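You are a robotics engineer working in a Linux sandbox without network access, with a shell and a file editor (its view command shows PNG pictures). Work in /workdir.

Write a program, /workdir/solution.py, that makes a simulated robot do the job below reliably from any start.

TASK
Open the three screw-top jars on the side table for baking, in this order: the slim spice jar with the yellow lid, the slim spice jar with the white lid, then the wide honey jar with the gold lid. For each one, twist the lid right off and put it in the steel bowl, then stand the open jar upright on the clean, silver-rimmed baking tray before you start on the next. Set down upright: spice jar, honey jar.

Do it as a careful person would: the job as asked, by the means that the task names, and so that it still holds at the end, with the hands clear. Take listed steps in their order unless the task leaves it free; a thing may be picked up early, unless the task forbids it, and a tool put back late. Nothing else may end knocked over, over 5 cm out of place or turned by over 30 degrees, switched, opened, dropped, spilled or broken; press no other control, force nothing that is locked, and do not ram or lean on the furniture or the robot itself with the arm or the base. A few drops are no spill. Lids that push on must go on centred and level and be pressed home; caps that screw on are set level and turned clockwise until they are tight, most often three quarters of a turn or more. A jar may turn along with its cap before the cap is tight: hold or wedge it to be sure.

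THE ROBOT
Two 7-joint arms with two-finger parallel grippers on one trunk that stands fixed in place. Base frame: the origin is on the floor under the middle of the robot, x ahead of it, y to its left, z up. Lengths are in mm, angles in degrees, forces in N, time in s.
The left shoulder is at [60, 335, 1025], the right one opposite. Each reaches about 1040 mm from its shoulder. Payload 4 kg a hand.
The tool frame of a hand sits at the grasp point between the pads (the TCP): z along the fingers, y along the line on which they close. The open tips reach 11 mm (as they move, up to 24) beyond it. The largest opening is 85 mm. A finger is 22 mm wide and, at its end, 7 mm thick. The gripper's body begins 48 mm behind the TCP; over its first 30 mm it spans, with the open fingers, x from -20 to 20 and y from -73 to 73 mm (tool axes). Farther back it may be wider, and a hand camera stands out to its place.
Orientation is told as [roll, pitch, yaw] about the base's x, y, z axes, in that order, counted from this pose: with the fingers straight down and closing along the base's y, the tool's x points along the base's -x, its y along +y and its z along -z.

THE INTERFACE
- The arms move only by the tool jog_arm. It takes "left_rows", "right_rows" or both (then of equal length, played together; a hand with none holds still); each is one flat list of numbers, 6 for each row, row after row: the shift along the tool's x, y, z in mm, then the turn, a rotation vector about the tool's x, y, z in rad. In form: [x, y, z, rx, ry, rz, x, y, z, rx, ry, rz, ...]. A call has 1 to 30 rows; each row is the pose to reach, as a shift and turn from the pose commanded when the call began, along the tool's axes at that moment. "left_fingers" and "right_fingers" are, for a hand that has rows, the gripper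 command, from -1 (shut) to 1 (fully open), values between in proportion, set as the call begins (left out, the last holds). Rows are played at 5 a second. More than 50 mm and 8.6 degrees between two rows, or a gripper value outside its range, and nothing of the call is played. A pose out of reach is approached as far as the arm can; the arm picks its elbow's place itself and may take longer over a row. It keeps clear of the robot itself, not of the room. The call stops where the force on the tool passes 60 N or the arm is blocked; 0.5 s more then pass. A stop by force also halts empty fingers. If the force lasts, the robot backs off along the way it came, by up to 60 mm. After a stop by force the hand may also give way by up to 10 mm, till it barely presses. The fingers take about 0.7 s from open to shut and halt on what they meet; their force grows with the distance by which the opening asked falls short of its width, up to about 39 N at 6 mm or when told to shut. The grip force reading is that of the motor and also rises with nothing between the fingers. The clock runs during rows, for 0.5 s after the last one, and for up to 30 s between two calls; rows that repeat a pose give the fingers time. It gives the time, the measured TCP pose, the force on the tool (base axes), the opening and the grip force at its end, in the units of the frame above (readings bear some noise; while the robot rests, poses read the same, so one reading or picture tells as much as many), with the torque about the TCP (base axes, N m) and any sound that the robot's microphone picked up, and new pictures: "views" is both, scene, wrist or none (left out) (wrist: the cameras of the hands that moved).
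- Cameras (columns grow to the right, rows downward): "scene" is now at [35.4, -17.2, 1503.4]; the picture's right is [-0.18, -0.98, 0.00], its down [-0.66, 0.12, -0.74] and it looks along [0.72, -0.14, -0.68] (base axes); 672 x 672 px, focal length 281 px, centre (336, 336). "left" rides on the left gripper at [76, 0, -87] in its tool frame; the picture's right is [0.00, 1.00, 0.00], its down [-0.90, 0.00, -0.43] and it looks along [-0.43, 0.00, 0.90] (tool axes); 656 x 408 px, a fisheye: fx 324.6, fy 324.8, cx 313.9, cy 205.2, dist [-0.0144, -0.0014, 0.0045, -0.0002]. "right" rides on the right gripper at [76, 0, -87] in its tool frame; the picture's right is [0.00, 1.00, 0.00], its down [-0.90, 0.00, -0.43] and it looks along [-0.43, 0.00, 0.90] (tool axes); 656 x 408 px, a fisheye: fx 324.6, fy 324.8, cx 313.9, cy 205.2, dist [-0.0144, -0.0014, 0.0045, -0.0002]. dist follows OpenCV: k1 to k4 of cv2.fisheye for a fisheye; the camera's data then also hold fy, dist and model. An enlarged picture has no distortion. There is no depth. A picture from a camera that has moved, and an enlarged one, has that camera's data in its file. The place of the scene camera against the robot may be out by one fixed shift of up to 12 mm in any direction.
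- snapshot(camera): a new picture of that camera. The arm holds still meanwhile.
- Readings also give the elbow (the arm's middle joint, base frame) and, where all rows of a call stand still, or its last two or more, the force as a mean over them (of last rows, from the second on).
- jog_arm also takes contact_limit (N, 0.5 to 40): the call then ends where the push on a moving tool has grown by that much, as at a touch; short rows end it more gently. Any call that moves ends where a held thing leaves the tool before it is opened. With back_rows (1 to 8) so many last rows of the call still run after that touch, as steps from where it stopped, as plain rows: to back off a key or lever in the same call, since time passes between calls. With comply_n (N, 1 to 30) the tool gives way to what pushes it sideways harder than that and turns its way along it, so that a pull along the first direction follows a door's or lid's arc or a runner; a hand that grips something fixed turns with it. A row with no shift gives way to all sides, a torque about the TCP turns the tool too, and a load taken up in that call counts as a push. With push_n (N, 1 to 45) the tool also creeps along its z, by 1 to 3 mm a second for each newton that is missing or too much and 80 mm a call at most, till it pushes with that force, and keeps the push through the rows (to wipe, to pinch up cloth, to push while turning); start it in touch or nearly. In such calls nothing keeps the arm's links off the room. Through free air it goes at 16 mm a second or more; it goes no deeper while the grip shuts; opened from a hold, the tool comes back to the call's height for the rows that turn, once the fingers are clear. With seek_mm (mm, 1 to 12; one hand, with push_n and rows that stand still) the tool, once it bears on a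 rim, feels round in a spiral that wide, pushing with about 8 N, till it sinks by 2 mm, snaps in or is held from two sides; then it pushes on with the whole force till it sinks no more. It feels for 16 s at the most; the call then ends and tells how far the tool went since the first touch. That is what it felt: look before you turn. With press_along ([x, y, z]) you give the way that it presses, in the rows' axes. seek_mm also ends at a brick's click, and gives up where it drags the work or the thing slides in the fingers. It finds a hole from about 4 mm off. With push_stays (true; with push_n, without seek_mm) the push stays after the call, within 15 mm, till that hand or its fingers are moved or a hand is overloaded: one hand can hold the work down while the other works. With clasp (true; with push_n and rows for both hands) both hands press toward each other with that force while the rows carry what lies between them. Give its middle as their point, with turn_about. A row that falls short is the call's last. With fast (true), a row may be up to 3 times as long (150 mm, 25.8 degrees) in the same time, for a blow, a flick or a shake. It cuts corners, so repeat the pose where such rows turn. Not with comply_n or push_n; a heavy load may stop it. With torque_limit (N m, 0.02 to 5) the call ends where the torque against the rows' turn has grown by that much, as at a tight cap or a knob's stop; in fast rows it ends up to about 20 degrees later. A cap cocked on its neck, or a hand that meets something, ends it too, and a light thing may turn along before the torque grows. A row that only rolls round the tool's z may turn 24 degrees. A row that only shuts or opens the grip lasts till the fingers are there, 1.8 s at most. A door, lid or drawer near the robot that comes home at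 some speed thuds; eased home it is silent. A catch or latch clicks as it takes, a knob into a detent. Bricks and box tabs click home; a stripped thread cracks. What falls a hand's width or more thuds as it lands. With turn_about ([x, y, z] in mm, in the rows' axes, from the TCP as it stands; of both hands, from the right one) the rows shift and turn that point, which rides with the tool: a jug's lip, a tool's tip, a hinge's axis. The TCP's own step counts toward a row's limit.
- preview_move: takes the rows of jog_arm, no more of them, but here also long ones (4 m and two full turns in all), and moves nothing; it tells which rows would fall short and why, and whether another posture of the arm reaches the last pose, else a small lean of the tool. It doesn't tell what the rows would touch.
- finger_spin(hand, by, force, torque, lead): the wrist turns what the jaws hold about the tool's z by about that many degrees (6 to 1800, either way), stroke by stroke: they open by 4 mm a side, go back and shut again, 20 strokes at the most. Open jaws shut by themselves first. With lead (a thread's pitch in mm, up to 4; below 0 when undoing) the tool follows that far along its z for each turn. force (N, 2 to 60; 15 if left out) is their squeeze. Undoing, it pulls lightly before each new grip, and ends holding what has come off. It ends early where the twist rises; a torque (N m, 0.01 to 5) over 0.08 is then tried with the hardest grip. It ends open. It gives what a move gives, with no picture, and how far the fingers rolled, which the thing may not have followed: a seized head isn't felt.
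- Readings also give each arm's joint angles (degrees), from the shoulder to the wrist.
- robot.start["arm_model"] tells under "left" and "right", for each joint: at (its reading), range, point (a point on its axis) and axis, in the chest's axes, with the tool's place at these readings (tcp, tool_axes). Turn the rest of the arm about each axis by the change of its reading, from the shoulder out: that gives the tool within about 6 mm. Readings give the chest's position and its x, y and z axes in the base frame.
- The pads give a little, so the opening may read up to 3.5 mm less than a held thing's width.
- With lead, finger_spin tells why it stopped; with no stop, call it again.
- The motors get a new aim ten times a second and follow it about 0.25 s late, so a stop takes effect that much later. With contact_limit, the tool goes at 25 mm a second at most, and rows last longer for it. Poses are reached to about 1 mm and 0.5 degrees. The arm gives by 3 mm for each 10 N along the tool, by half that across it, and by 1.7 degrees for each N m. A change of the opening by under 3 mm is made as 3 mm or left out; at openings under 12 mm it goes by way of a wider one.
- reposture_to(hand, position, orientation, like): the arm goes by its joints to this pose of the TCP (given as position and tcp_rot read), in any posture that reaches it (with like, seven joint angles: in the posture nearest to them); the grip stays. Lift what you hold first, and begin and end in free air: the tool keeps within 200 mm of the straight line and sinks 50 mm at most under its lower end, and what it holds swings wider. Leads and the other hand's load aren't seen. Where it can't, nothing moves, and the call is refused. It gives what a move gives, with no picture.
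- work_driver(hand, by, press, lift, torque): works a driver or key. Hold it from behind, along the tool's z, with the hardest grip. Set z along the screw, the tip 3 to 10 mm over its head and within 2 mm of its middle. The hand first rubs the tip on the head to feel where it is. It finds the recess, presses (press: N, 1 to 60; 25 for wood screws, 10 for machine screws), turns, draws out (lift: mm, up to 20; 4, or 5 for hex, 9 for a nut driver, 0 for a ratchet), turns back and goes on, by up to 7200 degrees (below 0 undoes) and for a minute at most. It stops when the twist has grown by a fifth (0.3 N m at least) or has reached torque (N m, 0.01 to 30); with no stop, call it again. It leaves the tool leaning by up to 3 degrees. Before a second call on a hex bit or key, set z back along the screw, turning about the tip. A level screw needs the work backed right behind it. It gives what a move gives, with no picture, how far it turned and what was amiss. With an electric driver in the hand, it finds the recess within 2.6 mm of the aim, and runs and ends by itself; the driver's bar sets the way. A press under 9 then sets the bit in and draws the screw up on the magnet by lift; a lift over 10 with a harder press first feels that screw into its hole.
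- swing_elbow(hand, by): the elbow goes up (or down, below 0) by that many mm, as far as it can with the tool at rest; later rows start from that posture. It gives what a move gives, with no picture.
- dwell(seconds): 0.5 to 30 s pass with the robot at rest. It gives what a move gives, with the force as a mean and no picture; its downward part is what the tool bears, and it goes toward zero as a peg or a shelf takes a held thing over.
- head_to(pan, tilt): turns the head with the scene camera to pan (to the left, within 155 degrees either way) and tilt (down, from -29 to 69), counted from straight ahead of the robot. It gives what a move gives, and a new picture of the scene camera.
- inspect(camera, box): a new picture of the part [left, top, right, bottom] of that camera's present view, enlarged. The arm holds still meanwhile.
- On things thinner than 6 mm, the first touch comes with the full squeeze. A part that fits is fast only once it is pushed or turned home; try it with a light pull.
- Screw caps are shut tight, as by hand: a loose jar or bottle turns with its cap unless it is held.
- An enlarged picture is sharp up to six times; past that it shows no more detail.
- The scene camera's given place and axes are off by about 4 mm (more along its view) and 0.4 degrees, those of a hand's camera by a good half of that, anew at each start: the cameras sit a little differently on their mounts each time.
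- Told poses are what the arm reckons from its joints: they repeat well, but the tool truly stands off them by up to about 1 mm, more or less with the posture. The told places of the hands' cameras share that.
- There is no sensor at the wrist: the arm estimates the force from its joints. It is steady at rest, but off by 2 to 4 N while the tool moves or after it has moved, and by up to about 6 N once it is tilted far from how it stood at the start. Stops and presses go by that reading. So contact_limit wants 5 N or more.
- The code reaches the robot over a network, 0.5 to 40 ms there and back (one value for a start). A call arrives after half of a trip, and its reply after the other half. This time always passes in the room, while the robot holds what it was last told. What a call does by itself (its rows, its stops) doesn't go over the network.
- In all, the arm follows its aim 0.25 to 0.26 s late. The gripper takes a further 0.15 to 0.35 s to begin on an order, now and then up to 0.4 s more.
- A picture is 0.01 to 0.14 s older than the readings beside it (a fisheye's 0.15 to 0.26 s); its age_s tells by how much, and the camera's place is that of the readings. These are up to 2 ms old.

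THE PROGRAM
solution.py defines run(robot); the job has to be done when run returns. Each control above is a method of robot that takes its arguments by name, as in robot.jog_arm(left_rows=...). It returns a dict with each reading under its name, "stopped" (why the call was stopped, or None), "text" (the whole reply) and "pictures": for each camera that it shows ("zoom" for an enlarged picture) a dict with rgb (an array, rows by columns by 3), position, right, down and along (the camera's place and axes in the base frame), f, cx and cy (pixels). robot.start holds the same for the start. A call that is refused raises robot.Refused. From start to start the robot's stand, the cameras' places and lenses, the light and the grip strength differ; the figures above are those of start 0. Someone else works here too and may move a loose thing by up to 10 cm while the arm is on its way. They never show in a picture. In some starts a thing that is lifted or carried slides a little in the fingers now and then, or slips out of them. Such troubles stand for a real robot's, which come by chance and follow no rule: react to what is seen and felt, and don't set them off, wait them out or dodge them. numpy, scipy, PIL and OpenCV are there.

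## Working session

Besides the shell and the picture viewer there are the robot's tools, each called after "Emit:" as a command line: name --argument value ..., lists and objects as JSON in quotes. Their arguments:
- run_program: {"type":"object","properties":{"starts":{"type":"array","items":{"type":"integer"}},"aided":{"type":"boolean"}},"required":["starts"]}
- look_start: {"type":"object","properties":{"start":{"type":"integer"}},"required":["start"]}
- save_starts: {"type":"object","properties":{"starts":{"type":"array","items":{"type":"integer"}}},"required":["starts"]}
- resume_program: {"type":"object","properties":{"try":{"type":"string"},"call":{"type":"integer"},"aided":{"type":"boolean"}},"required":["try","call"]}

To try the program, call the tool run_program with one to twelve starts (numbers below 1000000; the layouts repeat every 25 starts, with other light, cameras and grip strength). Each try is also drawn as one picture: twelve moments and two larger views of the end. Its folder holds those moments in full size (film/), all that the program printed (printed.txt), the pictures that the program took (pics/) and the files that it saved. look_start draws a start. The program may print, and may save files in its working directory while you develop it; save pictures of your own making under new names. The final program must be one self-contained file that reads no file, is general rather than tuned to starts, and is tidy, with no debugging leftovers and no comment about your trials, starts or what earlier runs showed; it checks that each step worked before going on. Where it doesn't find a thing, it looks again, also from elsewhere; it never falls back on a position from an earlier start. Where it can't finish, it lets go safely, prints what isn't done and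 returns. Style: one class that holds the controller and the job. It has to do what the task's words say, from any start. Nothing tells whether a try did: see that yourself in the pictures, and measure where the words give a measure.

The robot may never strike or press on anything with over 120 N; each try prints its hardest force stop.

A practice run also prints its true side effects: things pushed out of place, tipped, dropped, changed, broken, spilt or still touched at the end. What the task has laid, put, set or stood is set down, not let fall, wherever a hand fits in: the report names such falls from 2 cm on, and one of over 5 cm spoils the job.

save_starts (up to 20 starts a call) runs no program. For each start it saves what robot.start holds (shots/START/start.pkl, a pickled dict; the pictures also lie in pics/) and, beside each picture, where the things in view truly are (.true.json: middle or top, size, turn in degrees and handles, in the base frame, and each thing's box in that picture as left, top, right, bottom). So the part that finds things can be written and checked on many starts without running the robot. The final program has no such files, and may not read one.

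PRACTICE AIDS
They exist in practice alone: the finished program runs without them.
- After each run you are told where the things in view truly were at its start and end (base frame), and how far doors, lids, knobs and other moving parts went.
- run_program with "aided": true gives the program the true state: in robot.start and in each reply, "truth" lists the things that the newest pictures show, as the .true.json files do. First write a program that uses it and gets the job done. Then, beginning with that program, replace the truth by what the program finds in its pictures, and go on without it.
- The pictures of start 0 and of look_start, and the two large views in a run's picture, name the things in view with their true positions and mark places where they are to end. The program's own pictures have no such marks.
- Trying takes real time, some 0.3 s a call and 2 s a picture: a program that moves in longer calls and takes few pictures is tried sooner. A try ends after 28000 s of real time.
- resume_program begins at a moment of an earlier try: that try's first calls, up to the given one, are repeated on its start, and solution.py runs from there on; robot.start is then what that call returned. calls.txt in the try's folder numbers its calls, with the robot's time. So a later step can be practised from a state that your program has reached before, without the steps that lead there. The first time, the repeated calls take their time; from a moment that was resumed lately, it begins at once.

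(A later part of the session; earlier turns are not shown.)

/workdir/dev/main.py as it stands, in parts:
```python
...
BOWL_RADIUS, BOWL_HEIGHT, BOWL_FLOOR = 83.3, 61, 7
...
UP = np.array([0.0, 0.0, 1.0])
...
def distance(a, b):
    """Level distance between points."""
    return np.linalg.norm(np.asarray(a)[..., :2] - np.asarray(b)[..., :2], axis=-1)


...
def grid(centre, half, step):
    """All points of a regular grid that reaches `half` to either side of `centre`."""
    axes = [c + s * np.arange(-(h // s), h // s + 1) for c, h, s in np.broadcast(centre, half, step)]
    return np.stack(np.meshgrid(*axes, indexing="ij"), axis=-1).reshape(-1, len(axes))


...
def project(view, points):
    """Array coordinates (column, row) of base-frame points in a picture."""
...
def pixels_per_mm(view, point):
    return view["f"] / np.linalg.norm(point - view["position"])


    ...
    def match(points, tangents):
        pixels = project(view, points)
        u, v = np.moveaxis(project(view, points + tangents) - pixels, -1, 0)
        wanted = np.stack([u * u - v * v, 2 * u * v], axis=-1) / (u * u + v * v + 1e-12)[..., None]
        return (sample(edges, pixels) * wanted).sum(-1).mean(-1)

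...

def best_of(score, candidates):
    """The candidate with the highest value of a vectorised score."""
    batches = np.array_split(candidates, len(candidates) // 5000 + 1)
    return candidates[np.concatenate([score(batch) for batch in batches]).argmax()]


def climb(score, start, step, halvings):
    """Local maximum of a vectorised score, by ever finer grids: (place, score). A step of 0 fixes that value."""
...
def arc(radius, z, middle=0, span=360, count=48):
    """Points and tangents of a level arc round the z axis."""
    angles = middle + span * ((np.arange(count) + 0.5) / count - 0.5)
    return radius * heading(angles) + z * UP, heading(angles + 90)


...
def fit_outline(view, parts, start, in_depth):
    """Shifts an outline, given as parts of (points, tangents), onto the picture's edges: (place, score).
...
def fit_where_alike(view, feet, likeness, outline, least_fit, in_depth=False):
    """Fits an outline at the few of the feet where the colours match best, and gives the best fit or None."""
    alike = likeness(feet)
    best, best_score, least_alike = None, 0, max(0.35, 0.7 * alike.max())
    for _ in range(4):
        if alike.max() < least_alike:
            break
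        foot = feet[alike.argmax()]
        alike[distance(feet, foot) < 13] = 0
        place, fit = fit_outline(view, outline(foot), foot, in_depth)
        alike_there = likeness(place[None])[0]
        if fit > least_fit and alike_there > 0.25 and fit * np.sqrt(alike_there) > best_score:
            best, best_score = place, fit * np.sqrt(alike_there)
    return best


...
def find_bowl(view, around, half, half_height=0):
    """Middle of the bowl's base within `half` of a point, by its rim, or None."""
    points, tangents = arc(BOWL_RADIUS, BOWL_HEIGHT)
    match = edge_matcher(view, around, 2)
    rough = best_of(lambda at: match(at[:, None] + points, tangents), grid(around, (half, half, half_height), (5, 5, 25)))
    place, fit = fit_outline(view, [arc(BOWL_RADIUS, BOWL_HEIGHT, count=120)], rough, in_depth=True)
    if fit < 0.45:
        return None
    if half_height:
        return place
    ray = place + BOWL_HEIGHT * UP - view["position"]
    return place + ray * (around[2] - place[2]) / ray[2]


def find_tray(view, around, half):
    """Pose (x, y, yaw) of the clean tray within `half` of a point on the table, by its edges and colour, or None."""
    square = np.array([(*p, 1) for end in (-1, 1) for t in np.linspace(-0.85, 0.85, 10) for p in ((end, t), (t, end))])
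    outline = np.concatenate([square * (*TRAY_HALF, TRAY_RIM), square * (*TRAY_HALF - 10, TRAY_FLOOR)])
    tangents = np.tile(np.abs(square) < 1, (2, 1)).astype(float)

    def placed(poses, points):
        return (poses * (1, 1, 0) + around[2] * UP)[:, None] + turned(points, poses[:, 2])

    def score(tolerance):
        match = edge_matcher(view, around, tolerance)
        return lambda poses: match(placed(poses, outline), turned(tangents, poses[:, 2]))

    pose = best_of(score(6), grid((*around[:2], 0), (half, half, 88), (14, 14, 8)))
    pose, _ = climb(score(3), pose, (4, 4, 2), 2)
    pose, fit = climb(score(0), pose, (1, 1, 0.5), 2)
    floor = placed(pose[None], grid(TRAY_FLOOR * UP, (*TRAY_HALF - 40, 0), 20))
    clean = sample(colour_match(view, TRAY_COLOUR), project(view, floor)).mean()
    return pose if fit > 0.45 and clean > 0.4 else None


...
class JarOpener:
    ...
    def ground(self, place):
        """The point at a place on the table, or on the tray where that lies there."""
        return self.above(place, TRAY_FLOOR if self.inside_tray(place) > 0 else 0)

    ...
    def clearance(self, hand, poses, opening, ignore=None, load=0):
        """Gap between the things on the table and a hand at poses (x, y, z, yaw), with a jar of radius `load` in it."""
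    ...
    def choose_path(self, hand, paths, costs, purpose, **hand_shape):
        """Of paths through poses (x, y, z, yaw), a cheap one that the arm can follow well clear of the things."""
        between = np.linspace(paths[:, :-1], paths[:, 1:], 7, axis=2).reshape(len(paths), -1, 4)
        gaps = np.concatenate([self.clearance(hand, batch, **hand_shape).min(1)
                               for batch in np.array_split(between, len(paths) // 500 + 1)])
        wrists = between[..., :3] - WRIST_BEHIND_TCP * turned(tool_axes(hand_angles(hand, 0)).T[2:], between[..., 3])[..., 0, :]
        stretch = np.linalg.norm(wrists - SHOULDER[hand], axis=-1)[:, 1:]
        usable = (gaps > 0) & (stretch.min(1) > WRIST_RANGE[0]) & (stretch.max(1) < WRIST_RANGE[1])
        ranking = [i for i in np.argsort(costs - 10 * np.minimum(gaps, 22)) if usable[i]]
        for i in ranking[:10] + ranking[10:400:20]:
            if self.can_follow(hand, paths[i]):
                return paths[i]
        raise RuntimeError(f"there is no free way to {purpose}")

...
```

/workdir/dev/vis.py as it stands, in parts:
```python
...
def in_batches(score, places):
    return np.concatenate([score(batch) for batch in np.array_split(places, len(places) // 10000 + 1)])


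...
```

```bash
cd /workdir; sed -n 640,1000p dev/main.py; cat dev/trace.py
```

```text
            if stage < 3 and not self.way_is_free(jar, view):
                return False
        return self.move("right", self.ground(self.jars[jar]) + GRIP_HEIGHT * UP, self.grip_yaw, step=10)

    def way_is_free(self, jar, view):
        """Notes where a picture shows the other shut jars, and tells whether the rest of the approach still clears them."""
        for other in JARS:
            if other != jar and other not in self.opened:
                foot = find_jar(view, other, True, self.ground(self.jars[other]), 130, in_depth=True)
                if foot is not None:
                    self.jars[other] = foot
        path = self.approach_path(jar, self.grip_yaw)
        return self.clearance("right", np.linspace(path[2], path[-1], 10), 2 * jar.radius + 24, ignore=jar).min() > -2

    def withdraw(self, jar):
        """Opens the right hand and takes it back from a jar and up."""
        self.held["right"] = None
        self.set_fingers("right", 2 * jar.radius + 24)
        self.shift("right", -70 * heading(self.grip_yaw) + 20 * UP, step=20)
        self.shift("right", -30 * heading(self.grip_yaw) + 100 * UP)

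    def carry(self, jar, lift, route_on):
        """Lifts the held jar, follows `route_on(jar)` until that is empty and stands the jar down, still gripped.

        A jar that slides far is stood down early. Tells whether the jar still sits in the fingers as it did.
        """
        before, foot = self.look("right"), self.ground(self.jars[jar])
        position, axes = self.pose("right")
        in_hand = axes.T @ (foot - position)
        route, slide = [np.r_[position + lift * UP, self.grip_yaw]], np.inf
        for leg in range(12):
            *goal, self.grip_yaw = route.pop(0)
            arrived = self.move("right", goal, self.grip_yaw, step=25 if leg else 10)
            position, axes = self.pose("right")
            self.jars[jar] = position + axes @ in_hand
            steady = arrived and self.grips("right", jar.radius)
            slide = measure_slide(jar, before, foot, self.look("right"), self.jars[jar]) if steady else np.inf
            if slide > MAX_SLIDE or not (route := route or route_on(jar)):
                break
        self.stand_down(jar)
        return abs(slide) <= 2

    def stand_down(self, jar):
        """Lowers the right hand until the jar in it stands."""
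        self.call("dwell", seconds=0.5)
        if self.readings["right_width"] < jar.lid_radius:
            return
        lowest = self.ground(self.jars[jar])[2] + GRIP_HEIGHT - 10
        touched_at = np.inf
        for _ in range(3):
            position = self.pose("right")[0]
            if self.move("right", (*position[:2], lowest), step=4, touch=TOUCH):
                return
            height = self.pose("right")[0][2]
            if height < lowest + 14 or height > touched_at - 2:
                return
            touched_at = height

    def hold_for_opening(self, jar):
        """Ends with the jar standing on the table in the right hand, where the left hand can twist its lid."""
        for _ in range(ATTEMPTS):
            if not self.held["right"]:
                self.grasp(jar)
            if not self.route_to_work_spot(jar):
                return
            if not self.carry(jar, 20, self.route_to_work_spot):
                self.withdraw(jar)
        raise RuntimeError(f"the {jar.name} couldn't be brought in reach of the left hand")

    def put_on_tray(self, jar):
        for _ in range(ATTEMPTS):
            if not self.held["right"]:
                self.grasp(jar)
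            self.carry(jar, 42, self.route_to_tray)
            self.withdraw(jar)
            foot = find_jar(self.look("right"), jar, False, self.ground(self.jars[jar]), 40)
            if foot is not None:
                self.jars[jar] = foot
            self.rest("right")
            if foot is None:
                self.survey()
            if self.inside_tray(self.jars[jar]) > jar.radius + 12:
                self.on_tray.add(jar)
                return
        raise RuntimeError(f"the {jar.name} couldn't be put on the tray")

    # ---- lids

    def centre_over_lid(self, jar, lid, yaw):
        """Middle of a lid, from two pictures at `yaw` +- 45 degrees: the turn shows the camera's own error."""
        seen, axes = [], []
        for turn in (45, -45):
            self.move("left", lid + 85 * UP, yaw + turn, step=45, opening=2 * jar.lid_radius + 20)
            seen.append(find_lid(self.look("left"), jar, lid, 12))
            axes.append(self.pose("left")[1])
        if seen[0] is None or seen[1] is None:
            return lid
        error = np.r_[np.linalg.solve((axes[0] - axes[1])[:2, :2], (seen[0] - seen[1])[:2]), 0]
        if np.linalg.norm(error) > 10:
            return lid
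        self.left_camera_error += error
        return seen[0] - axes[0] @ error

    def feel_lid(self, jar, lid):
        """Height of the underside of a lid on its jar, from a touch on its top with shut fingers."""
        to_tcp = jar.lid_top - LID_UNDERSIDE + tip_length(0)
        self.move("left", lid + (to_tcp + 22) * UP, opening=0)
        if self.move("left", lid + (to_tcp - 14) * UP, step=3, touch=TOUCH):
            raise RuntimeError(f"the lid of the {jar.name} isn't where it was seen")
        height = self.pose("left")[0][2] - to_tcp
        self.shift("left", 12 * UP)
        self.set_fingers("left", 2 * jar.lid_radius + 20)
        return height

    def twist_lid_off(self, jar):
        """Turns the lid by quarter turns until it lifts freely. Ends with it well above the jar."""
        lid = self.centre_over_lid(jar, self.ground(self.jars[jar]) + LID_UNDERSIDE * UP, self.grip_yaw)
        lid[2] = self.feel_lid(jar, lid)
        self.table += lid[2] - LID_UNDERSIDE - self.ground(lid)[2]
        self.table_felt, self.jars[jar] = True, lid
        grip = lid + (3 + tip_length(2 * jar.lid_radius)) * UP
        for stroke in range(12):
            self.move("left", grip, self.grip_yaw - 45, step=8)
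            self.set_fingers("left", 0)
            if not (self.grips("left", jar.lid_radius) and self.grips("right", jar.radius)):
                raise RuntimeError(f"the fingers lost hold of the {jar.name} or its lid")
            self.held["left"] = jar
            grip = grip + (stroke < 5) * UP  # the thread rises by about 1 mm in a quarter turn
            self.move("left", grip, self.grip_yaw + 45, tied=True)
            if stroke and self.lift_if_free(grip):
                self.opened.add(jar)
                return
            self.held["left"] = None
            self.set_fingers("left", 2 * jar.lid_radius + 14)
        raise RuntimeError(f"the lid of the {jar.name} doesn't come off")

    def lift_if_free(self, grip):
        """Pulls lightly at the lid, and lifts it off unless the jar comes along."""
        apart = self.pose("left")[0][2] - self.pose("right")[0][2]
        self.move("left", grip + 5 * UP, tied=True)
        if self.pose("left")[0][2] - self.pose("right")[0][2] - apart > 3.3:
            if self.move("left", grip + 30 * UP, step=6, touch=12, tied=True) or self.readings["left_width"] < 30:
                return True
        self.move("left", grip, step=6, tied=True)
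        return False

    def hover_over_bowl(self):
        """Takes the left hand over the bowl, following it if it has been moved, and gives the picture from there."""
        self.move("left", self.above(self.pose("left")[0], LID_TRAVEL_HEIGHT))
        for _ in range(ATTEMPTS):
            if not self.move("left", self.above(self.bowl - (20, 0, 0), LID_TRAVEL_HEIGHT), 0):
                continue
            view, expected = self.look("left"), self.above(self.bowl, 0)
            self.bowl = find_bowl(view, expected, 130)
            if self.bowl is None:
                self.move("left", *self.rest_pose("left"))
                self.bowl = self.search("bowl", lambda v, at: find_bowl(v, at, 200), expected)
            elif distance(self.bowl, expected) < 25:
                return view
        raise RuntimeError("the bowl doesn't stay in place")

    def lay_lid_in_bowl(self, jar):
        """Sets the held lid down in the bowl, beside the others. Tells whether it was still held when it got there."""
        for _ in range(ATTEMPTS):
            self.hover_over_bowl()
            bowl, (dx, dy, yaw) = self.above(self.bowl, 0), jar.bowl_place
            rest = bowl + (dx, dy, BOWL_FLOOR + 3 + tip_length(2 * jar.lid_radius))
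            self.move("left", rest + 110 * UP, yaw - 180)
            again = find_bowl(self.look("left"), bowl, 110)
            if again is None or distance(again, bowl) < 8:
                break
        held = self.grips("left", jar.lid_radius) and self.move("left", rest + 30 * UP, step=25)
        for _ in range(3):
            if held and self.pose("left")[0][2] > rest[2] + 8:
                self.move("left", rest - 6 * UP, step=4, touch=TOUCH)
        held = held and self.grips("left", jar.lid_radius)
        self.held["left"] = None
        self.set_fingers("left", 2 * jar.lid_radius + 9)
        self.shift("left", 70 * UP, step=20)
        return held

    def put_lid_in_bowl(self, jar):
        for _ in range(ATTEMPTS):
            laid = self.lay_lid_in_bowl(jar)
            seen = find_lid(self.hover_over_bowl(), jar, self.above(self.bowl, BOWL_FLOOR), 55) is not None
            stray = None if seen else self.find_stray_lid(jar)
            if stray is None:
                if not (seen or laid):
                    raise RuntimeError(f"the lid of the {jar.name} slipped and is nowhere to be seen")
                self.lids_in_bowl.add(jar)
                return self.rest("left")
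            self.pick_up_lid(jar, stray)
        raise RuntimeError(f"the lid of the {jar.name} couldn't be put in the bowl")

    def find_stray_lid(self, jar):
        """Looks for a lid that has slipped: on its jar, then on the table with the right hand out of the way."""
        mouth = self.ground(self.jars[jar]) + (LID_UNDERSIDE + 5) * UP
        self.move("left", mouth + 100 * UP, self.grip_yaw, opening=85)
        lid = find_lid(self.look("left"), jar, mouth, 10)
        if lid is not None:
            return lid
        if self.held["right"]:
            self.rest("left")
            self.withdraw(jar)
            self.rest("right")
        for place, height in product((self.jars[jar], self.bowl), (220, 300)):
            self.move("left", self.above(place - (40, 0, 0), height), 0)
            lid = find_lid(self.look("left"), jar, self.above(place, 0), 260)
            if lid is not None and distance(lid, self.bowl) > BOWL_RADIUS - 20:
                return self.ground(lid)
        return None

    def pick_up_lid(self, jar, lid):
        """Takes a lid that lies loose on the table or on its jar with the left hand."""
        opening, to_tcp = 2 * jar.lid_radius + 20, 3 + tip_length(2 * jar.lid_radius)
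        if lid[2] > self.table + LID_UNDERSIDE:
            lid = self.centre_over_lid(jar, lid, self.grip_yaw)
            lid[2], yaw = self.feel_lid(jar, lid + 8 * UP), self.grip_yaw
        else:
            self.move("left", self.above(lid, LID_TRAVEL_HEIGHT), 0, opening=opening)
            closer = find_lid(self.look("left"), jar, lid, 20)
            lid = lid if closer is None else closer
            yaws = np.arange(-120, 91, 15)
            paths = np.array([[(*lid + height * UP, yaw) for height in (LID_TRAVEL_HEIGHT, to_tcp)] for yaw in yaws])
            *position, yaw = self.choose_path("left", paths, np.abs(yaws), "pick up the lid", opening=opening)[0]
            self.move("left", position, yaw)
        self.move("left", lid + (to_tcp + 25) * UP, yaw)
        self.move("left", lid + to_tcp * UP, step=4, touch=TOUCH)
        self.set_fingers("left", 0)
        self.held["left"] = jar
        self.shift("left", 30 * UP, step=6, touch=12)

    # ---- the end

    def check_result(self):
        """Looks once more, and takes back what no longer holds."""
        self.survey()
        self.on_tray = {jar for jar in JARS if self.inside_tray(self.jars[jar]) > jar.radius + 5}

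    def let_go(self):
        """Sets down what the hands hold, opens them and takes them clear, as far as that is possible."""
        def free_left():
            jar = self.held["left"]
            if jar in self.opened:
                self.move("left", self.above(self.pose("left")[0], LID_TRAVEL_HEIGHT))
                self.move("left", self.above(self.bowl, LID_TRAVEL_HEIGHT), 0)
                self.move("left", self.above(self.bowl, 20), step=5, touch=TOUCH)
            self.held["left"] = None
            self.set_fingers("left", min(self.readings["left_width"] + 14, 85))
            self.rest("left")

        def free_right():
            jar = self.held["right"]
            if jar:
                self.stand_down(jar)
            if self.pose("right")[0][2] < self.table + 100:
                self.withdraw(jar or JARS[-1])
            self.rest("right")

        for release in (free_left, free_right) if self.table else ():
            try:
                release()
            except (RuntimeError, self.robot.Refused) as trouble:
                print(f"While letting go: {trouble}")


def run(robot):
    JarOpener(robot).run()


# ---- development trace
import builtins, json, time
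np.set_printoptions(precision=1, suppress=True, linewidth=250)
_F = open('out.txt', 'w')
def _log(*a): builtins.print(*a, file=_F, flush=True)
def _short(x):
    if isinstance(x, Jar): return x.name.split()[-2]
    if isinstance(x, dict): return 'view'
    if callable(x): return 'fn'
    if isinstance(x, np.ndarray) and x.size > 16: return 'arr%s' % (x.shape,)
    if isinstance(x, (list, tuple)):
        try: return str(np.array(x, float)).replace('\n', '')
        except Exception: return 'seq'
    return str(x).replace('\n', '')
def _wrap(fn, name, skip=0, enter=False):
    def w(*a, **k):
        s = name + '(' + ', '.join([_short(x) for x in a[skip:]] + [f'{n}={_short(v)}' for n, v in k.items()]) + ')'
        if enter: _log('>>', s)
        t = time.process_time(); r = fn(*a, **k)
        if not enter or r is not None: _log('     =', s, '->', _short(r), '%.1fs' % (time.process_time() - t))
        return r
    return w
for _n in 'find_jar find_lid find_bowl find_tray measure_slide'.split(): globals()[_n] = _wrap(globals()[_n], _n)
for _n in 'survey grasp withdraw carry stand_down twist_lid_off put_lid_in_bowl lay_lid_in_bowl find_stray_lid pick_up_lid put_on_tray let_go centre_over_lid feel_lid lift_if_free close_in_on'.split():
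    setattr(JarOpener, _n, _wrap(getattr(JarOpener, _n), _n, 1, True))
for _n in 'choose_path can_follow way_is_free'.split(): setattr(JarOpener, _n, _wrap(getattr(JarOpener, _n), _n, 1))
_call = JarOpener.call; _N = [0]
def _traced(self, control, **k):
    r = _call(self, control, **k); _N[0] += 1; t = self.readings
    h = k.get('hand') or ('left' if 'left_rows' in k else 'right' if 'right_rows' in k else None)
    s = f"{_N[0]:3d} t={t['time_s']:.1f} {control} {k.get('camera', '')}"
    if h: s += f"{h} p={t[h+'_position']} r={t[h+'_tcp_rot']} F={t[h+'_contact_force']} w={t[h+'_width']} q={np.round(t[h+'_joint angles']).astype(int).tolist()}"
    if r['stopped']: s += ' STOP ' + r['stopped'][:150]
    s += ''.join(' SOUND ' + l for l in r['text'].split('\n') if 'sound' in l)
    _log(s)
    if r.get('pictures') and r.get('truth'):
        _log('       truth', '; '.join(f"{o['name']} {np.array(o.get('centre', o.get('top')))} {o.get('tilt', '')}" for o in r['truth'] if o['name'] not in ('floured tray', 'cooling rack')))
    return r
JarOpener.call = _traced
```

```bash
cd /workdir; cat dev/t5.py; cat dev/t5s.py; cat dev/data.py; cat dev/ov2.py; ls shots | head -30
```

```text
from data import load,index,RUNS,jar_truth
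from main import *
import collections,time,sys
np.set_printoptions(precision=1,suppress=True,linewidth=200)
S=collections.defaultdict(list); rng=np.random.default_rng(0); OFF=np.load('off_right.npy')
def rec(key,r,true):
    S[key].append(np.full(3,np.nan) if r is None else r-true)
for n,d in list(enumerate(RUNS))[int(sys.argv[1])::2]:
    I=index(d); T=I[1]['truth']
    T0=sorted([t for t in T if t['name'] in('spice jar','honey jar')],key=lambda t:-t['centre'][1]); F=[np.r_[t['centre'][:2],690] for t in T0]
    B=np.r_[[t for t in T if t['name']=='steel bowl'][0]['centre'][:2],690]; TR=np.r_[[t for t in T if t['name']=='baking tray' and 'top' in t][0]['top'][:2],0]
    for o in I:
        if o['tag'] in('scene','opened','carry','spot'): continue
        v=develop(load(o['f'])); k=o['k']; tag=o['tag']
        if tag=='zoom':
            a=np.array([760,0,700.]); b=find_bowl(v,a,380,100); rec('zbowl',b,B); a[2]=b[2]
            rec('ztray',find_tray(v,a,300),TR)
            for j in range(3): rec(('zjar',j),find_jar(v,JARS[j],True,a,400),F[j])
            for j in range(3): rec(('NEG open on tray',j),find_jar(v,JARS[j],False,TR+[0,-100,694],150),F[j])
            for j in range(3): rec(('NEG lid',j),find_lid(v,JARS[j],F[0],260),F[j])
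        if tag=='end':
            rec('ebowl',find_bowl(v,B,150),B); rec('etray',find_tray(v,TR+[0,0,690],140),TR)
            for j in range(3):
                p=TR+[-20,(100,5,-95)[j],694]; rec(('ejar',j),find_jar(v,JARS[j],False,p,150),p)
                rec(('NEG closed',j),find_jar(v,JARS[j],True,np.array([760,0,690.]),400),p)
                rec(('elid',j),find_lid(v,JARS[j],B+7*UP,55),B+np.r_[JARS[j].bowl_place[:2],7])
        if tag in('high','pre','at'):
            f=jar_truth(o)[0]; e={'high':[15,15,25 if k==0 else 3],'pre':[5,5,4],'at':[4,4,3]}[tag]
            rec((tag,k),find_jar(v,JARS[k],True,f+rng.uniform(-1,1,3)*e,{'high':60,'pre':40,'at':16}[tag],True),f+OFF[n])
            if tag!='at':
                for j in range(k+1,3): rec((tag,k,'nb',j),find_jar(v,JARS[j],True,F[j],130,True),F[j]+OFF[n])
        if tag=='over':
            f=jar_truth(o)[0]+85*UP; rec((tag,k),find_lid(v,JARS[k],f+np.r_[rng.uniform(-4,4,2),0],12),f)
        if tag in('bowl','lidin'):
            rec((tag,k),find_bowl(v,B+np.r_[rng.uniform(-14,14,2),0],130),B)
        if tag=='lidin':
            for j in range(3): rec(('lid' if j<=k else 'NEG lid in',j),find_lid(v,JARS[j],B+7*UP,55),B+np.r_[JARS[j].bowl_place[:2],7])
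        if tag=='away':
            p=TR+[-20,(100,5,-95)[k],694]; rec((tag,k),find_jar(v,JARS[k],False,p,40),p)
import pickle; pickle.dump(dict(S),open(f'/tmp/S{sys.argv[1]}.pkl','wb'))
import pickle,numpy as np,warnings; warnings.simplefilter('ignore')
np.set_printoptions(precision=1,suppress=True,linewidth=200)
A,B=[pickle.load(open(f'/tmp/S{i}.pkl','rb')) for i in (0,1)]
for k in sorted(A,key=str):
    v=np.array(A[k]+B[k]); print(f'{str(k):28s} found {np.isfinite(v[:,0]).sum()}/{len(v)} min',np.nanmin(v,0),'med',np.nanmedian(v,0),'max',np.nanmax(v,0))
import json,glob,os,numpy as np,cv2
def load(f):
    p=json.load(open(f[:-4]+'.json')); p={k:(np.array(v) if isinstance(v,list) else v) for k,v in p.items()}
    p['rgb']=cv2.imread(f)[:,:,::-1].copy(); return p
def index(d):
    """pictures of a run of e2 with the log entry, tag and the true state"""
    L=json.load(open(d+'/log.json')); fs=sorted(f for f in glob.glob(d+'/pics/*.png') if '/000_' not in f)
    ent=[(e,c) for e in L for c in e['cams']]
    out=[]
    for f,(e,c) in zip(fs,ent):
        assert f.endswith(c+'.png'),(f,c)
        out.append(dict(f=f,cam=c,e=e,truth=e['truth']))
    k=-1; tags=[]
    for o in out:
        st=o['e']['st']; z=st['right_position'][2]; held=st['right_finger_force']>20; x=st['right_position'][0]
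        if o['cam']!='right' and o['cam']!='left': t=o['cam']
        elif o['cam']=='left': t='bowl' if st['left_finger_force']>20 else ('over' if st['left_position'][2]<880 else 'lidin')
        elif not held: t='high' if z>800 and x<700 else 'away' if z>800 else ('pre' if tags[-1]=='high' else 'at')
        else: t='opened' if st['left_finger_force']>20 else 'carry' if x>800 else 'spot'
        if t=='high': k+=1
        if t=='zoom' and k==2: t='end'
        o['tag']=t; o['k']=k; tags.append(t)
    return out
RUNS=sorted(glob.glob('/workdir/runs/007_start*')+glob.glob('/workdir/runs/008_start*'),key=lambda d:int(d.split('start')[-1]))
def jar_truth(o):
    """true foot of the jar in work"""
    st=o['e']['st']; p=np.array(st['right_position']); name='honey jar' if o['k']==2 else 'spice jar'
    a=np.radians(12); p=p+np.array([np.cos(a),np.sin(a),0])*{'high':110,'pre':90}.get(o['tag'],0)
    t=min([t for t in o['truth'] if t['name']==name],key=lambda t:np.linalg.norm((t['centre']-p)[:2]))
    return np.array(t['centre'])-[0,0,48 if o['k']==2 else 50],t
def project(pic,P):
    v=(np.asarray(P,float)-pic['position'])@np.c_[pic['right'],pic['down'],pic['along']]
    x,y,z=v[...,0],v[...,1],v[...,2]
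    if pic.get('model')=='fisheye':
        r=np.hypot(x,y)+1e-9; t=np.arctan2(r,z); k=pic['dist']; t2=t*t
        s=t*(1+t2*(k[0]+t2*(k[1]+t2*(k[2]+t2*k[3]))))/r
    else: s=1/np.maximum(z,1e-3)
    return np.stack([pic['cx']+pic['f']*x*s,pic['cy']+pic.get('fy',pic['f'])*y*s],-1)
from data import load,index,RUNS,jar_truth
from vis import *
import sys
def draw(v,parts,foot,size=(660,800),S=None,c=None):
    S=S or 5.5/pixels_per_mm(v,foot+60*UP); c=project(v,foot+55*UP if c is None else c)
    M=np.array([[S,0,size[0]/2-S*c[0]],[0,S,size[1]/2-S*c[1]]])
    im=cv2.warpAffine(v['rgb'],M,size,flags=cv2.INTER_CUBIC)
    for p,_ in parts:
        for u in project(v,foot+p): cv2.circle(im,tuple(int(round(x)) for x in M@[*u,1]),2,(0,0,255),-1)
    return im
if __name__=='__main__':
    ims=[]
    for r,tag,k in ((1,'high',2),(1,'pre',2),(1,'at',2),(4,'at',2),(4,'over',2),(4,'pre',1)):
        o=[o for o in index(RUNS[r]) if o['tag']==tag and o['k']==k][0]; v=develop(load(o['f'])); foot,t=jar_truth(o)
        parts=jar_outline(v,JARS[k],foot,True); f,s=fit_outline(v,parts,foot,(2,2,2)); print(f-foot,s)
        ims.append(draw(v,parts,f))
    cv2.imwrite('/tmp/m.png',np.vstack([np.hstack(ims[:3]),np.hstack(ims[3:])])[:,:,::-1])
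0
1
10
11
12
13
14
2
3
4
5
6
7
8
9
```

```bash
cd /workdir/dev; python3 - <<'EOF'
import re
s=open('main.py').read()
s=s.replace('''def best_of(score, candidates):
    """The candidate with the highest value of a vectorised score."""
    batches = np.array_split(candidates, len(candidates) // 5000 + 1)
    return candidates[np.concatenate([score(batch) for batch in batches]).argmax()]
''','''def in_batches(score, candidates, size=5000):
    """Values of a vectorised score for many candidates."""
    return np.concatenate([score(batch) for batch in np.array_split(candidates, len(candidates) // size + 1)])


def peaks(scores, places, apart, count):
    """Indices of the highest scores whose places lie at least `apart` from each other."""
    scores, chosen = scores.copy(), []
    while len(chosen) < count and np.isfinite(scores.max()):
        chosen.append(scores.argmax())
        scores[distance(places, places[chosen[-1]]) < apart] = -np.inf
    return chosen
''')
s=s.replace('''    best, best_score, least_alike = None, 0, max(0.35, 0.7 * alike.max())
    for _ in range(4):
        if alike.max() < least_alike:
            break
        foot = feet[alike.argmax()]
        alike[distance(feet, foot) < 13] = 0
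        place, fit = fit_outline(view, outline(foot), foot, in_depth)
''','''    best, best_score = None, 0
    for i in peaks(alike, feet, 13, 4):
        if alike[i] < max(0.35, 0.7 * alike.max()):
            break
        place, fit = fit_outline(view, outline(feet[i]), feet[i], in_depth)
''')
s=s.replace('''    rough = best_of(lambda at: match(at[:, None] + points, tangents), grid(around, (half, half, half_height), (5, 5, 25)))
    place, fit = fit_outline(view, [arc(BOWL_RADIUS, BOWL_HEIGHT, count=120)], rough, in_depth=True)
''','''    places = grid(around, (half, half, half_height), (5, 5, 25))
    scores = in_batches(lambda at: match(at[:, None] + points, tangents), places)
    rough = peaks(scores, project(view, places + BOWL_HEIGHT * UP), 7 * pixels_per_mm(view, around), 6)
    fits = [fit_outline(view, [arc(BOWL_RADIUS, BOWL_HEIGHT, count=120)], places[i], in_depth=True) for i in rough]
    place, fit = max(fits, key=lambda result: result[1])
''')
s=s.replace('''    pose = best_of(score(6), grid((*around[:2], 0), (half, half, 88), (14, 14, 8)))
    pose, _ = climb(score(3), pose, (4, 4, 2), 2)
''','''    poses = grid((*around[:2], 0), (half, half, 88), (14, 14, 8))
    pose, _ = climb(score(3), poses[in_batches(score(6), poses).argmax()], (4, 4, 2), 2)
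''')
s=s.replace('''        gaps = np.concatenate([self.clearance(hand, batch, **hand_shape).min(1)
                               for batch in np.array_split(between, len(paths) // 500 + 1)])
''','''        gaps = in_batches(lambda batch: self.clearance(hand, batch, **hand_shape).min(1), between, 500)
''')
s=s.replace('''                if foot is not None:
                    self.jars[other] = foot
''','''                if foot is not None and abs(foot[2] - self.ground(foot)[2]) < 10:
                    self.jars[other] = foot
''')
open('main.py','w').write(s)
EOF
(time python3 t5.py 0) 2>&1 | tail -3 & (python3 t5.py 1) & wait; python3 t5s.py
```

```text
real	2m53.835s
user	2m46.630s
sys	0m4.927s
('NEG closed', 0)            found 0/18 min [nan nan nan] med [nan nan nan] max [nan nan nan]
('NEG closed', 1)            found 2/18 min [ 7.7  4.9 -4. ] med [ 8.4  5.5 -4. ] max [ 9.2  6.  -4. ]
('NEG closed', 2)            found 0/18 min [nan nan nan] med [nan nan nan] max [nan nan nan]
('NEG lid in', 1)            found 0/18 min [nan nan nan] med [nan nan nan] max [nan nan nan]
('NEG lid in', 2)            found 0/36 min [nan nan nan] med [nan nan nan] max [nan nan nan]
('NEG lid', 0)               found 18/18 min [67.4 -0.8  0. ] med [75.4  7.5  0. ] max [88.5 17.6  0. ]
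('NEG lid', 1)               found 18/18 min [ 66.8 -16.7   0. ] med [77.1 -7.4  0. ] max [87.6  1.8  0. ]
('NEG lid', 2)               found 2/18 min [ 84.  -21.6   0. ] med [ 84.9 -19.4   0. ] max [ 85.9 -17.2   0. ]
('NEG open on tray', 0)      found 0/18 min [nan nan nan] med [nan nan nan] max [nan nan nan]
('NEG open on tray', 1)      found 0/18 min [nan nan nan] med [nan nan nan] max [nan nan nan]
('NEG open on tray', 2)      found 0/18 min [nan nan nan] med [nan nan nan] max [nan nan nan]
('at', 0)                    found 18/18 min [-1.8 -0.9  0.2] med [-0.8 -0.3  0.9] max [0.1 0.4 1.8]
('at', 1)                    found 18/18 min [-1.6 -0.7  0.7] med [-1.1 -0.2  1. ] max [-0.8  0.1  1.7]
('at', 2)                    found 18/18 min [-0.4 -0.6 -0.8] med [ 0.4  0.1 -0.2] max [1.5 1.1 0.3]
('away', 0)                  found 18/18 min [-14.   -6.7   0. ] med [1.6 1.3 0. ] max [7.  4.1 0. ]
('away', 1)                  found 18/18 min [-4.4 -4.5  0. ] med [1.8 1.6 0. ] max [8.7 4.7 0. ]
('away', 2)                  found 18/18 min [-5.4 -2.6  0. ] med [1.3 0.4 0. ] max [6.5 4.4 0. ]
('bowl', 0)                  found 18/18 min [-2.8 -2.7  0. ] med [-0.2  0.2  0. ] max [5.2 3.2 0. ]
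('bowl', 1)                  found 18/18 min [-3.1 -3.5  0. ] med [-0.9 -0.   0. ] max [3.3 3.2 0. ]
('bowl', 2)                  found 18/18 min [-104.4   -2.9    0. ] med [-0.2  0.9  0. ] max [3.8 4.3 0. ]
('ejar', 0)                  found 18/18 min [ -2.3 -11.2   0. ] med [ 7.8 -0.2  0. ] max [18.2  9.5  0. ]
('ejar', 1)                  found 18/18 min [-2.8 -9.8  0. ] med [ 8.  -0.6  0. ] max [18.6  8.5  0. ]
('ejar', 2)                  found 18/18 min [ -3.9 -11.1   0. ] med [ 7.4 -1.8  0. ] max [16.8  6.9  0. ]
('elid', 0)                  found 18/18 min [-6.9 -8.1  0. ] med [2.7 0.  0. ] max [9.1 9.1 0. ]
('elid', 1)                  found 16/18 min [ -3.4 -11.6   0. ] med [ 3.6 -0.9  0. ] max [12.2  8.6  0. ]
('elid', 2)                  found 18/18 min [-0.1 -5.8  0. ] med [10.4  3.8  0. ] max [23.  15.7  0. ]
('high', 0)                  found 18/18 min [ 1.3 -0.3 -6.1] med [ 3.7  1.  -3.6] max [ 6.9  6.7 -1.1]
('high', 0, 'nb', 1)         found 18/18 min [-2.2 -3.1 -2.2] med [ 0.2 -1.3 -0.2] max [2.2 3.4 1.5]
('high', 0, 'nb', 2)         found 18/18 min [-0.1 -9.8 -5.9] med [ 3.5 -6.4 -3.8] max [ 6.1 -2.4 -0.7]
('high', 1)                  found 18/18 min [-2.7 -4.1 -2.3] med [ 0.5 -0.3 -0.9] max [2.8 1.4 1. ]
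('high', 1, 'nb', 2)         found 14/18 min [ -0.1 -37.6 -37.4] med [ 3.6 -4.8 -3.3] max [45.7 -2.7 -1.5]
('high', 2)                  found 18/18 min [ 1.6 -1.2 -4.8] med [ 3.5  0.1 -3.3] max [4.9 2.6 0.2]
('lid', 0)                   found 54/54 min [-5.  -4.3  0. ] med [-1.3  0.6  0. ] max [2.8 4.3 0. ]
('lid', 1)                   found 36/36 min [-5.5 -5.2  0. ] med [-0.7 -0.1  0. ] max [5.3 3.8 0. ]
('lid', 2)                   found 18/18 min [-6.3 -2.9  0. ] med [-0.9 -0.4  0. ] max [3.2 4.2 0. ]
('lidin', 0)                 found 18/18 min [-5.4 -2.2  0. ] med [-1.9  0.6  0. ] max [0.9 3.9 0. ]
('lidin', 1)                 found 18/18 min [-5.1 -2.4  0. ] med [-1.7  0.7  0. ] max [1.6 3.3 0. ]
('lidin', 2)                 found 18/18 min [-4.6 -2.7  0. ] med [-1.   1.3  0. ] max [3.2 4.3 0. ]
('over', 0)                  found 18/18 min [-1.8 -2.   0. ] med [0.2 0.2 0. ] max [2.7 3.4 0. ]
('over', 1)                  found 18/18 min [-2.2 -2.5  0. ] med [-0.   0.5  0. ] max [2.9 3.7 0. ]
('over', 2)                  found 18/18 min [-3.5 -2.5  0. ] med [0.1 0.4 0. ] max [3.5 2.6 0. ]
('pre', 0)                   found 18/18 min [ 1.7  0.  -2.8] med [ 2.6  1.5 -0.5] max [8.2 3.3 0.5]
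('pre', 0, 'nb', 1)          found 18/18 min [ 0.6 -3.1 -2. ] med [ 1.5 -1.2 -0. ] max [ 2.8 -0.   1.6]
('pre', 0, 'nb', 2)          found 0/18 min [nan nan nan] med [nan nan nan] max [nan nan nan]
('pre', 1)                   found 18/18 min [-7.3 -1.1 -3.8] med [-0.5 -0.2  0.8] max [2.  1.2 3.7]
('pre', 1, 'nb', 2)          found 18/18 min [-0.5 -4.7 -3.3] med [ 2.7 -2.9 -0.4] max [ 6.1 -0.3  1.3]
('pre', 2)                   found 18/18 min [ 3.6 -1.2 -5.3] med [ 4.5  0.6 -1.7] max [ 5.2  1.1 -0.1]
('zjar', 0)                  found 18/18 min [  -7.7   -6.6 -171.6] med [ 0.7 -0.1  3.7] max [156.4  14.5  19.5]
('zjar', 1)                  found 17/18 min [-9.6 -7.1 -3. ] med [-1.6 -1.7  4.2] max [ 8.2  7.7 19.5]
('zjar', 2)                  found 18/18 min [ -10.6  -52.9 -171.6] med [ 1.3 -1.5  3.7] max [155.9   8.   19.5]
ebowl                        found 18/18 min [-2.7 -7.   0. ] med [4.7 1.8 0. ] max [11.7 10.7  0. ]
etray                        found 18/18 min [ -8.5 -12.   -0.8] med [ 3.5 -2.2  0. ] max [13.5  8.   0.8]
zbowl                        found 18/18 min [  -6.9   -6.9 -171.6] med [ 1.3 -0.2  3.7] max [103.4  36.9  19.5]
ztray                        found 17/18 min [-11.  -12.   -0.5] med [-3.  -3.5  0. ] max [5.  6.  0.8]
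```

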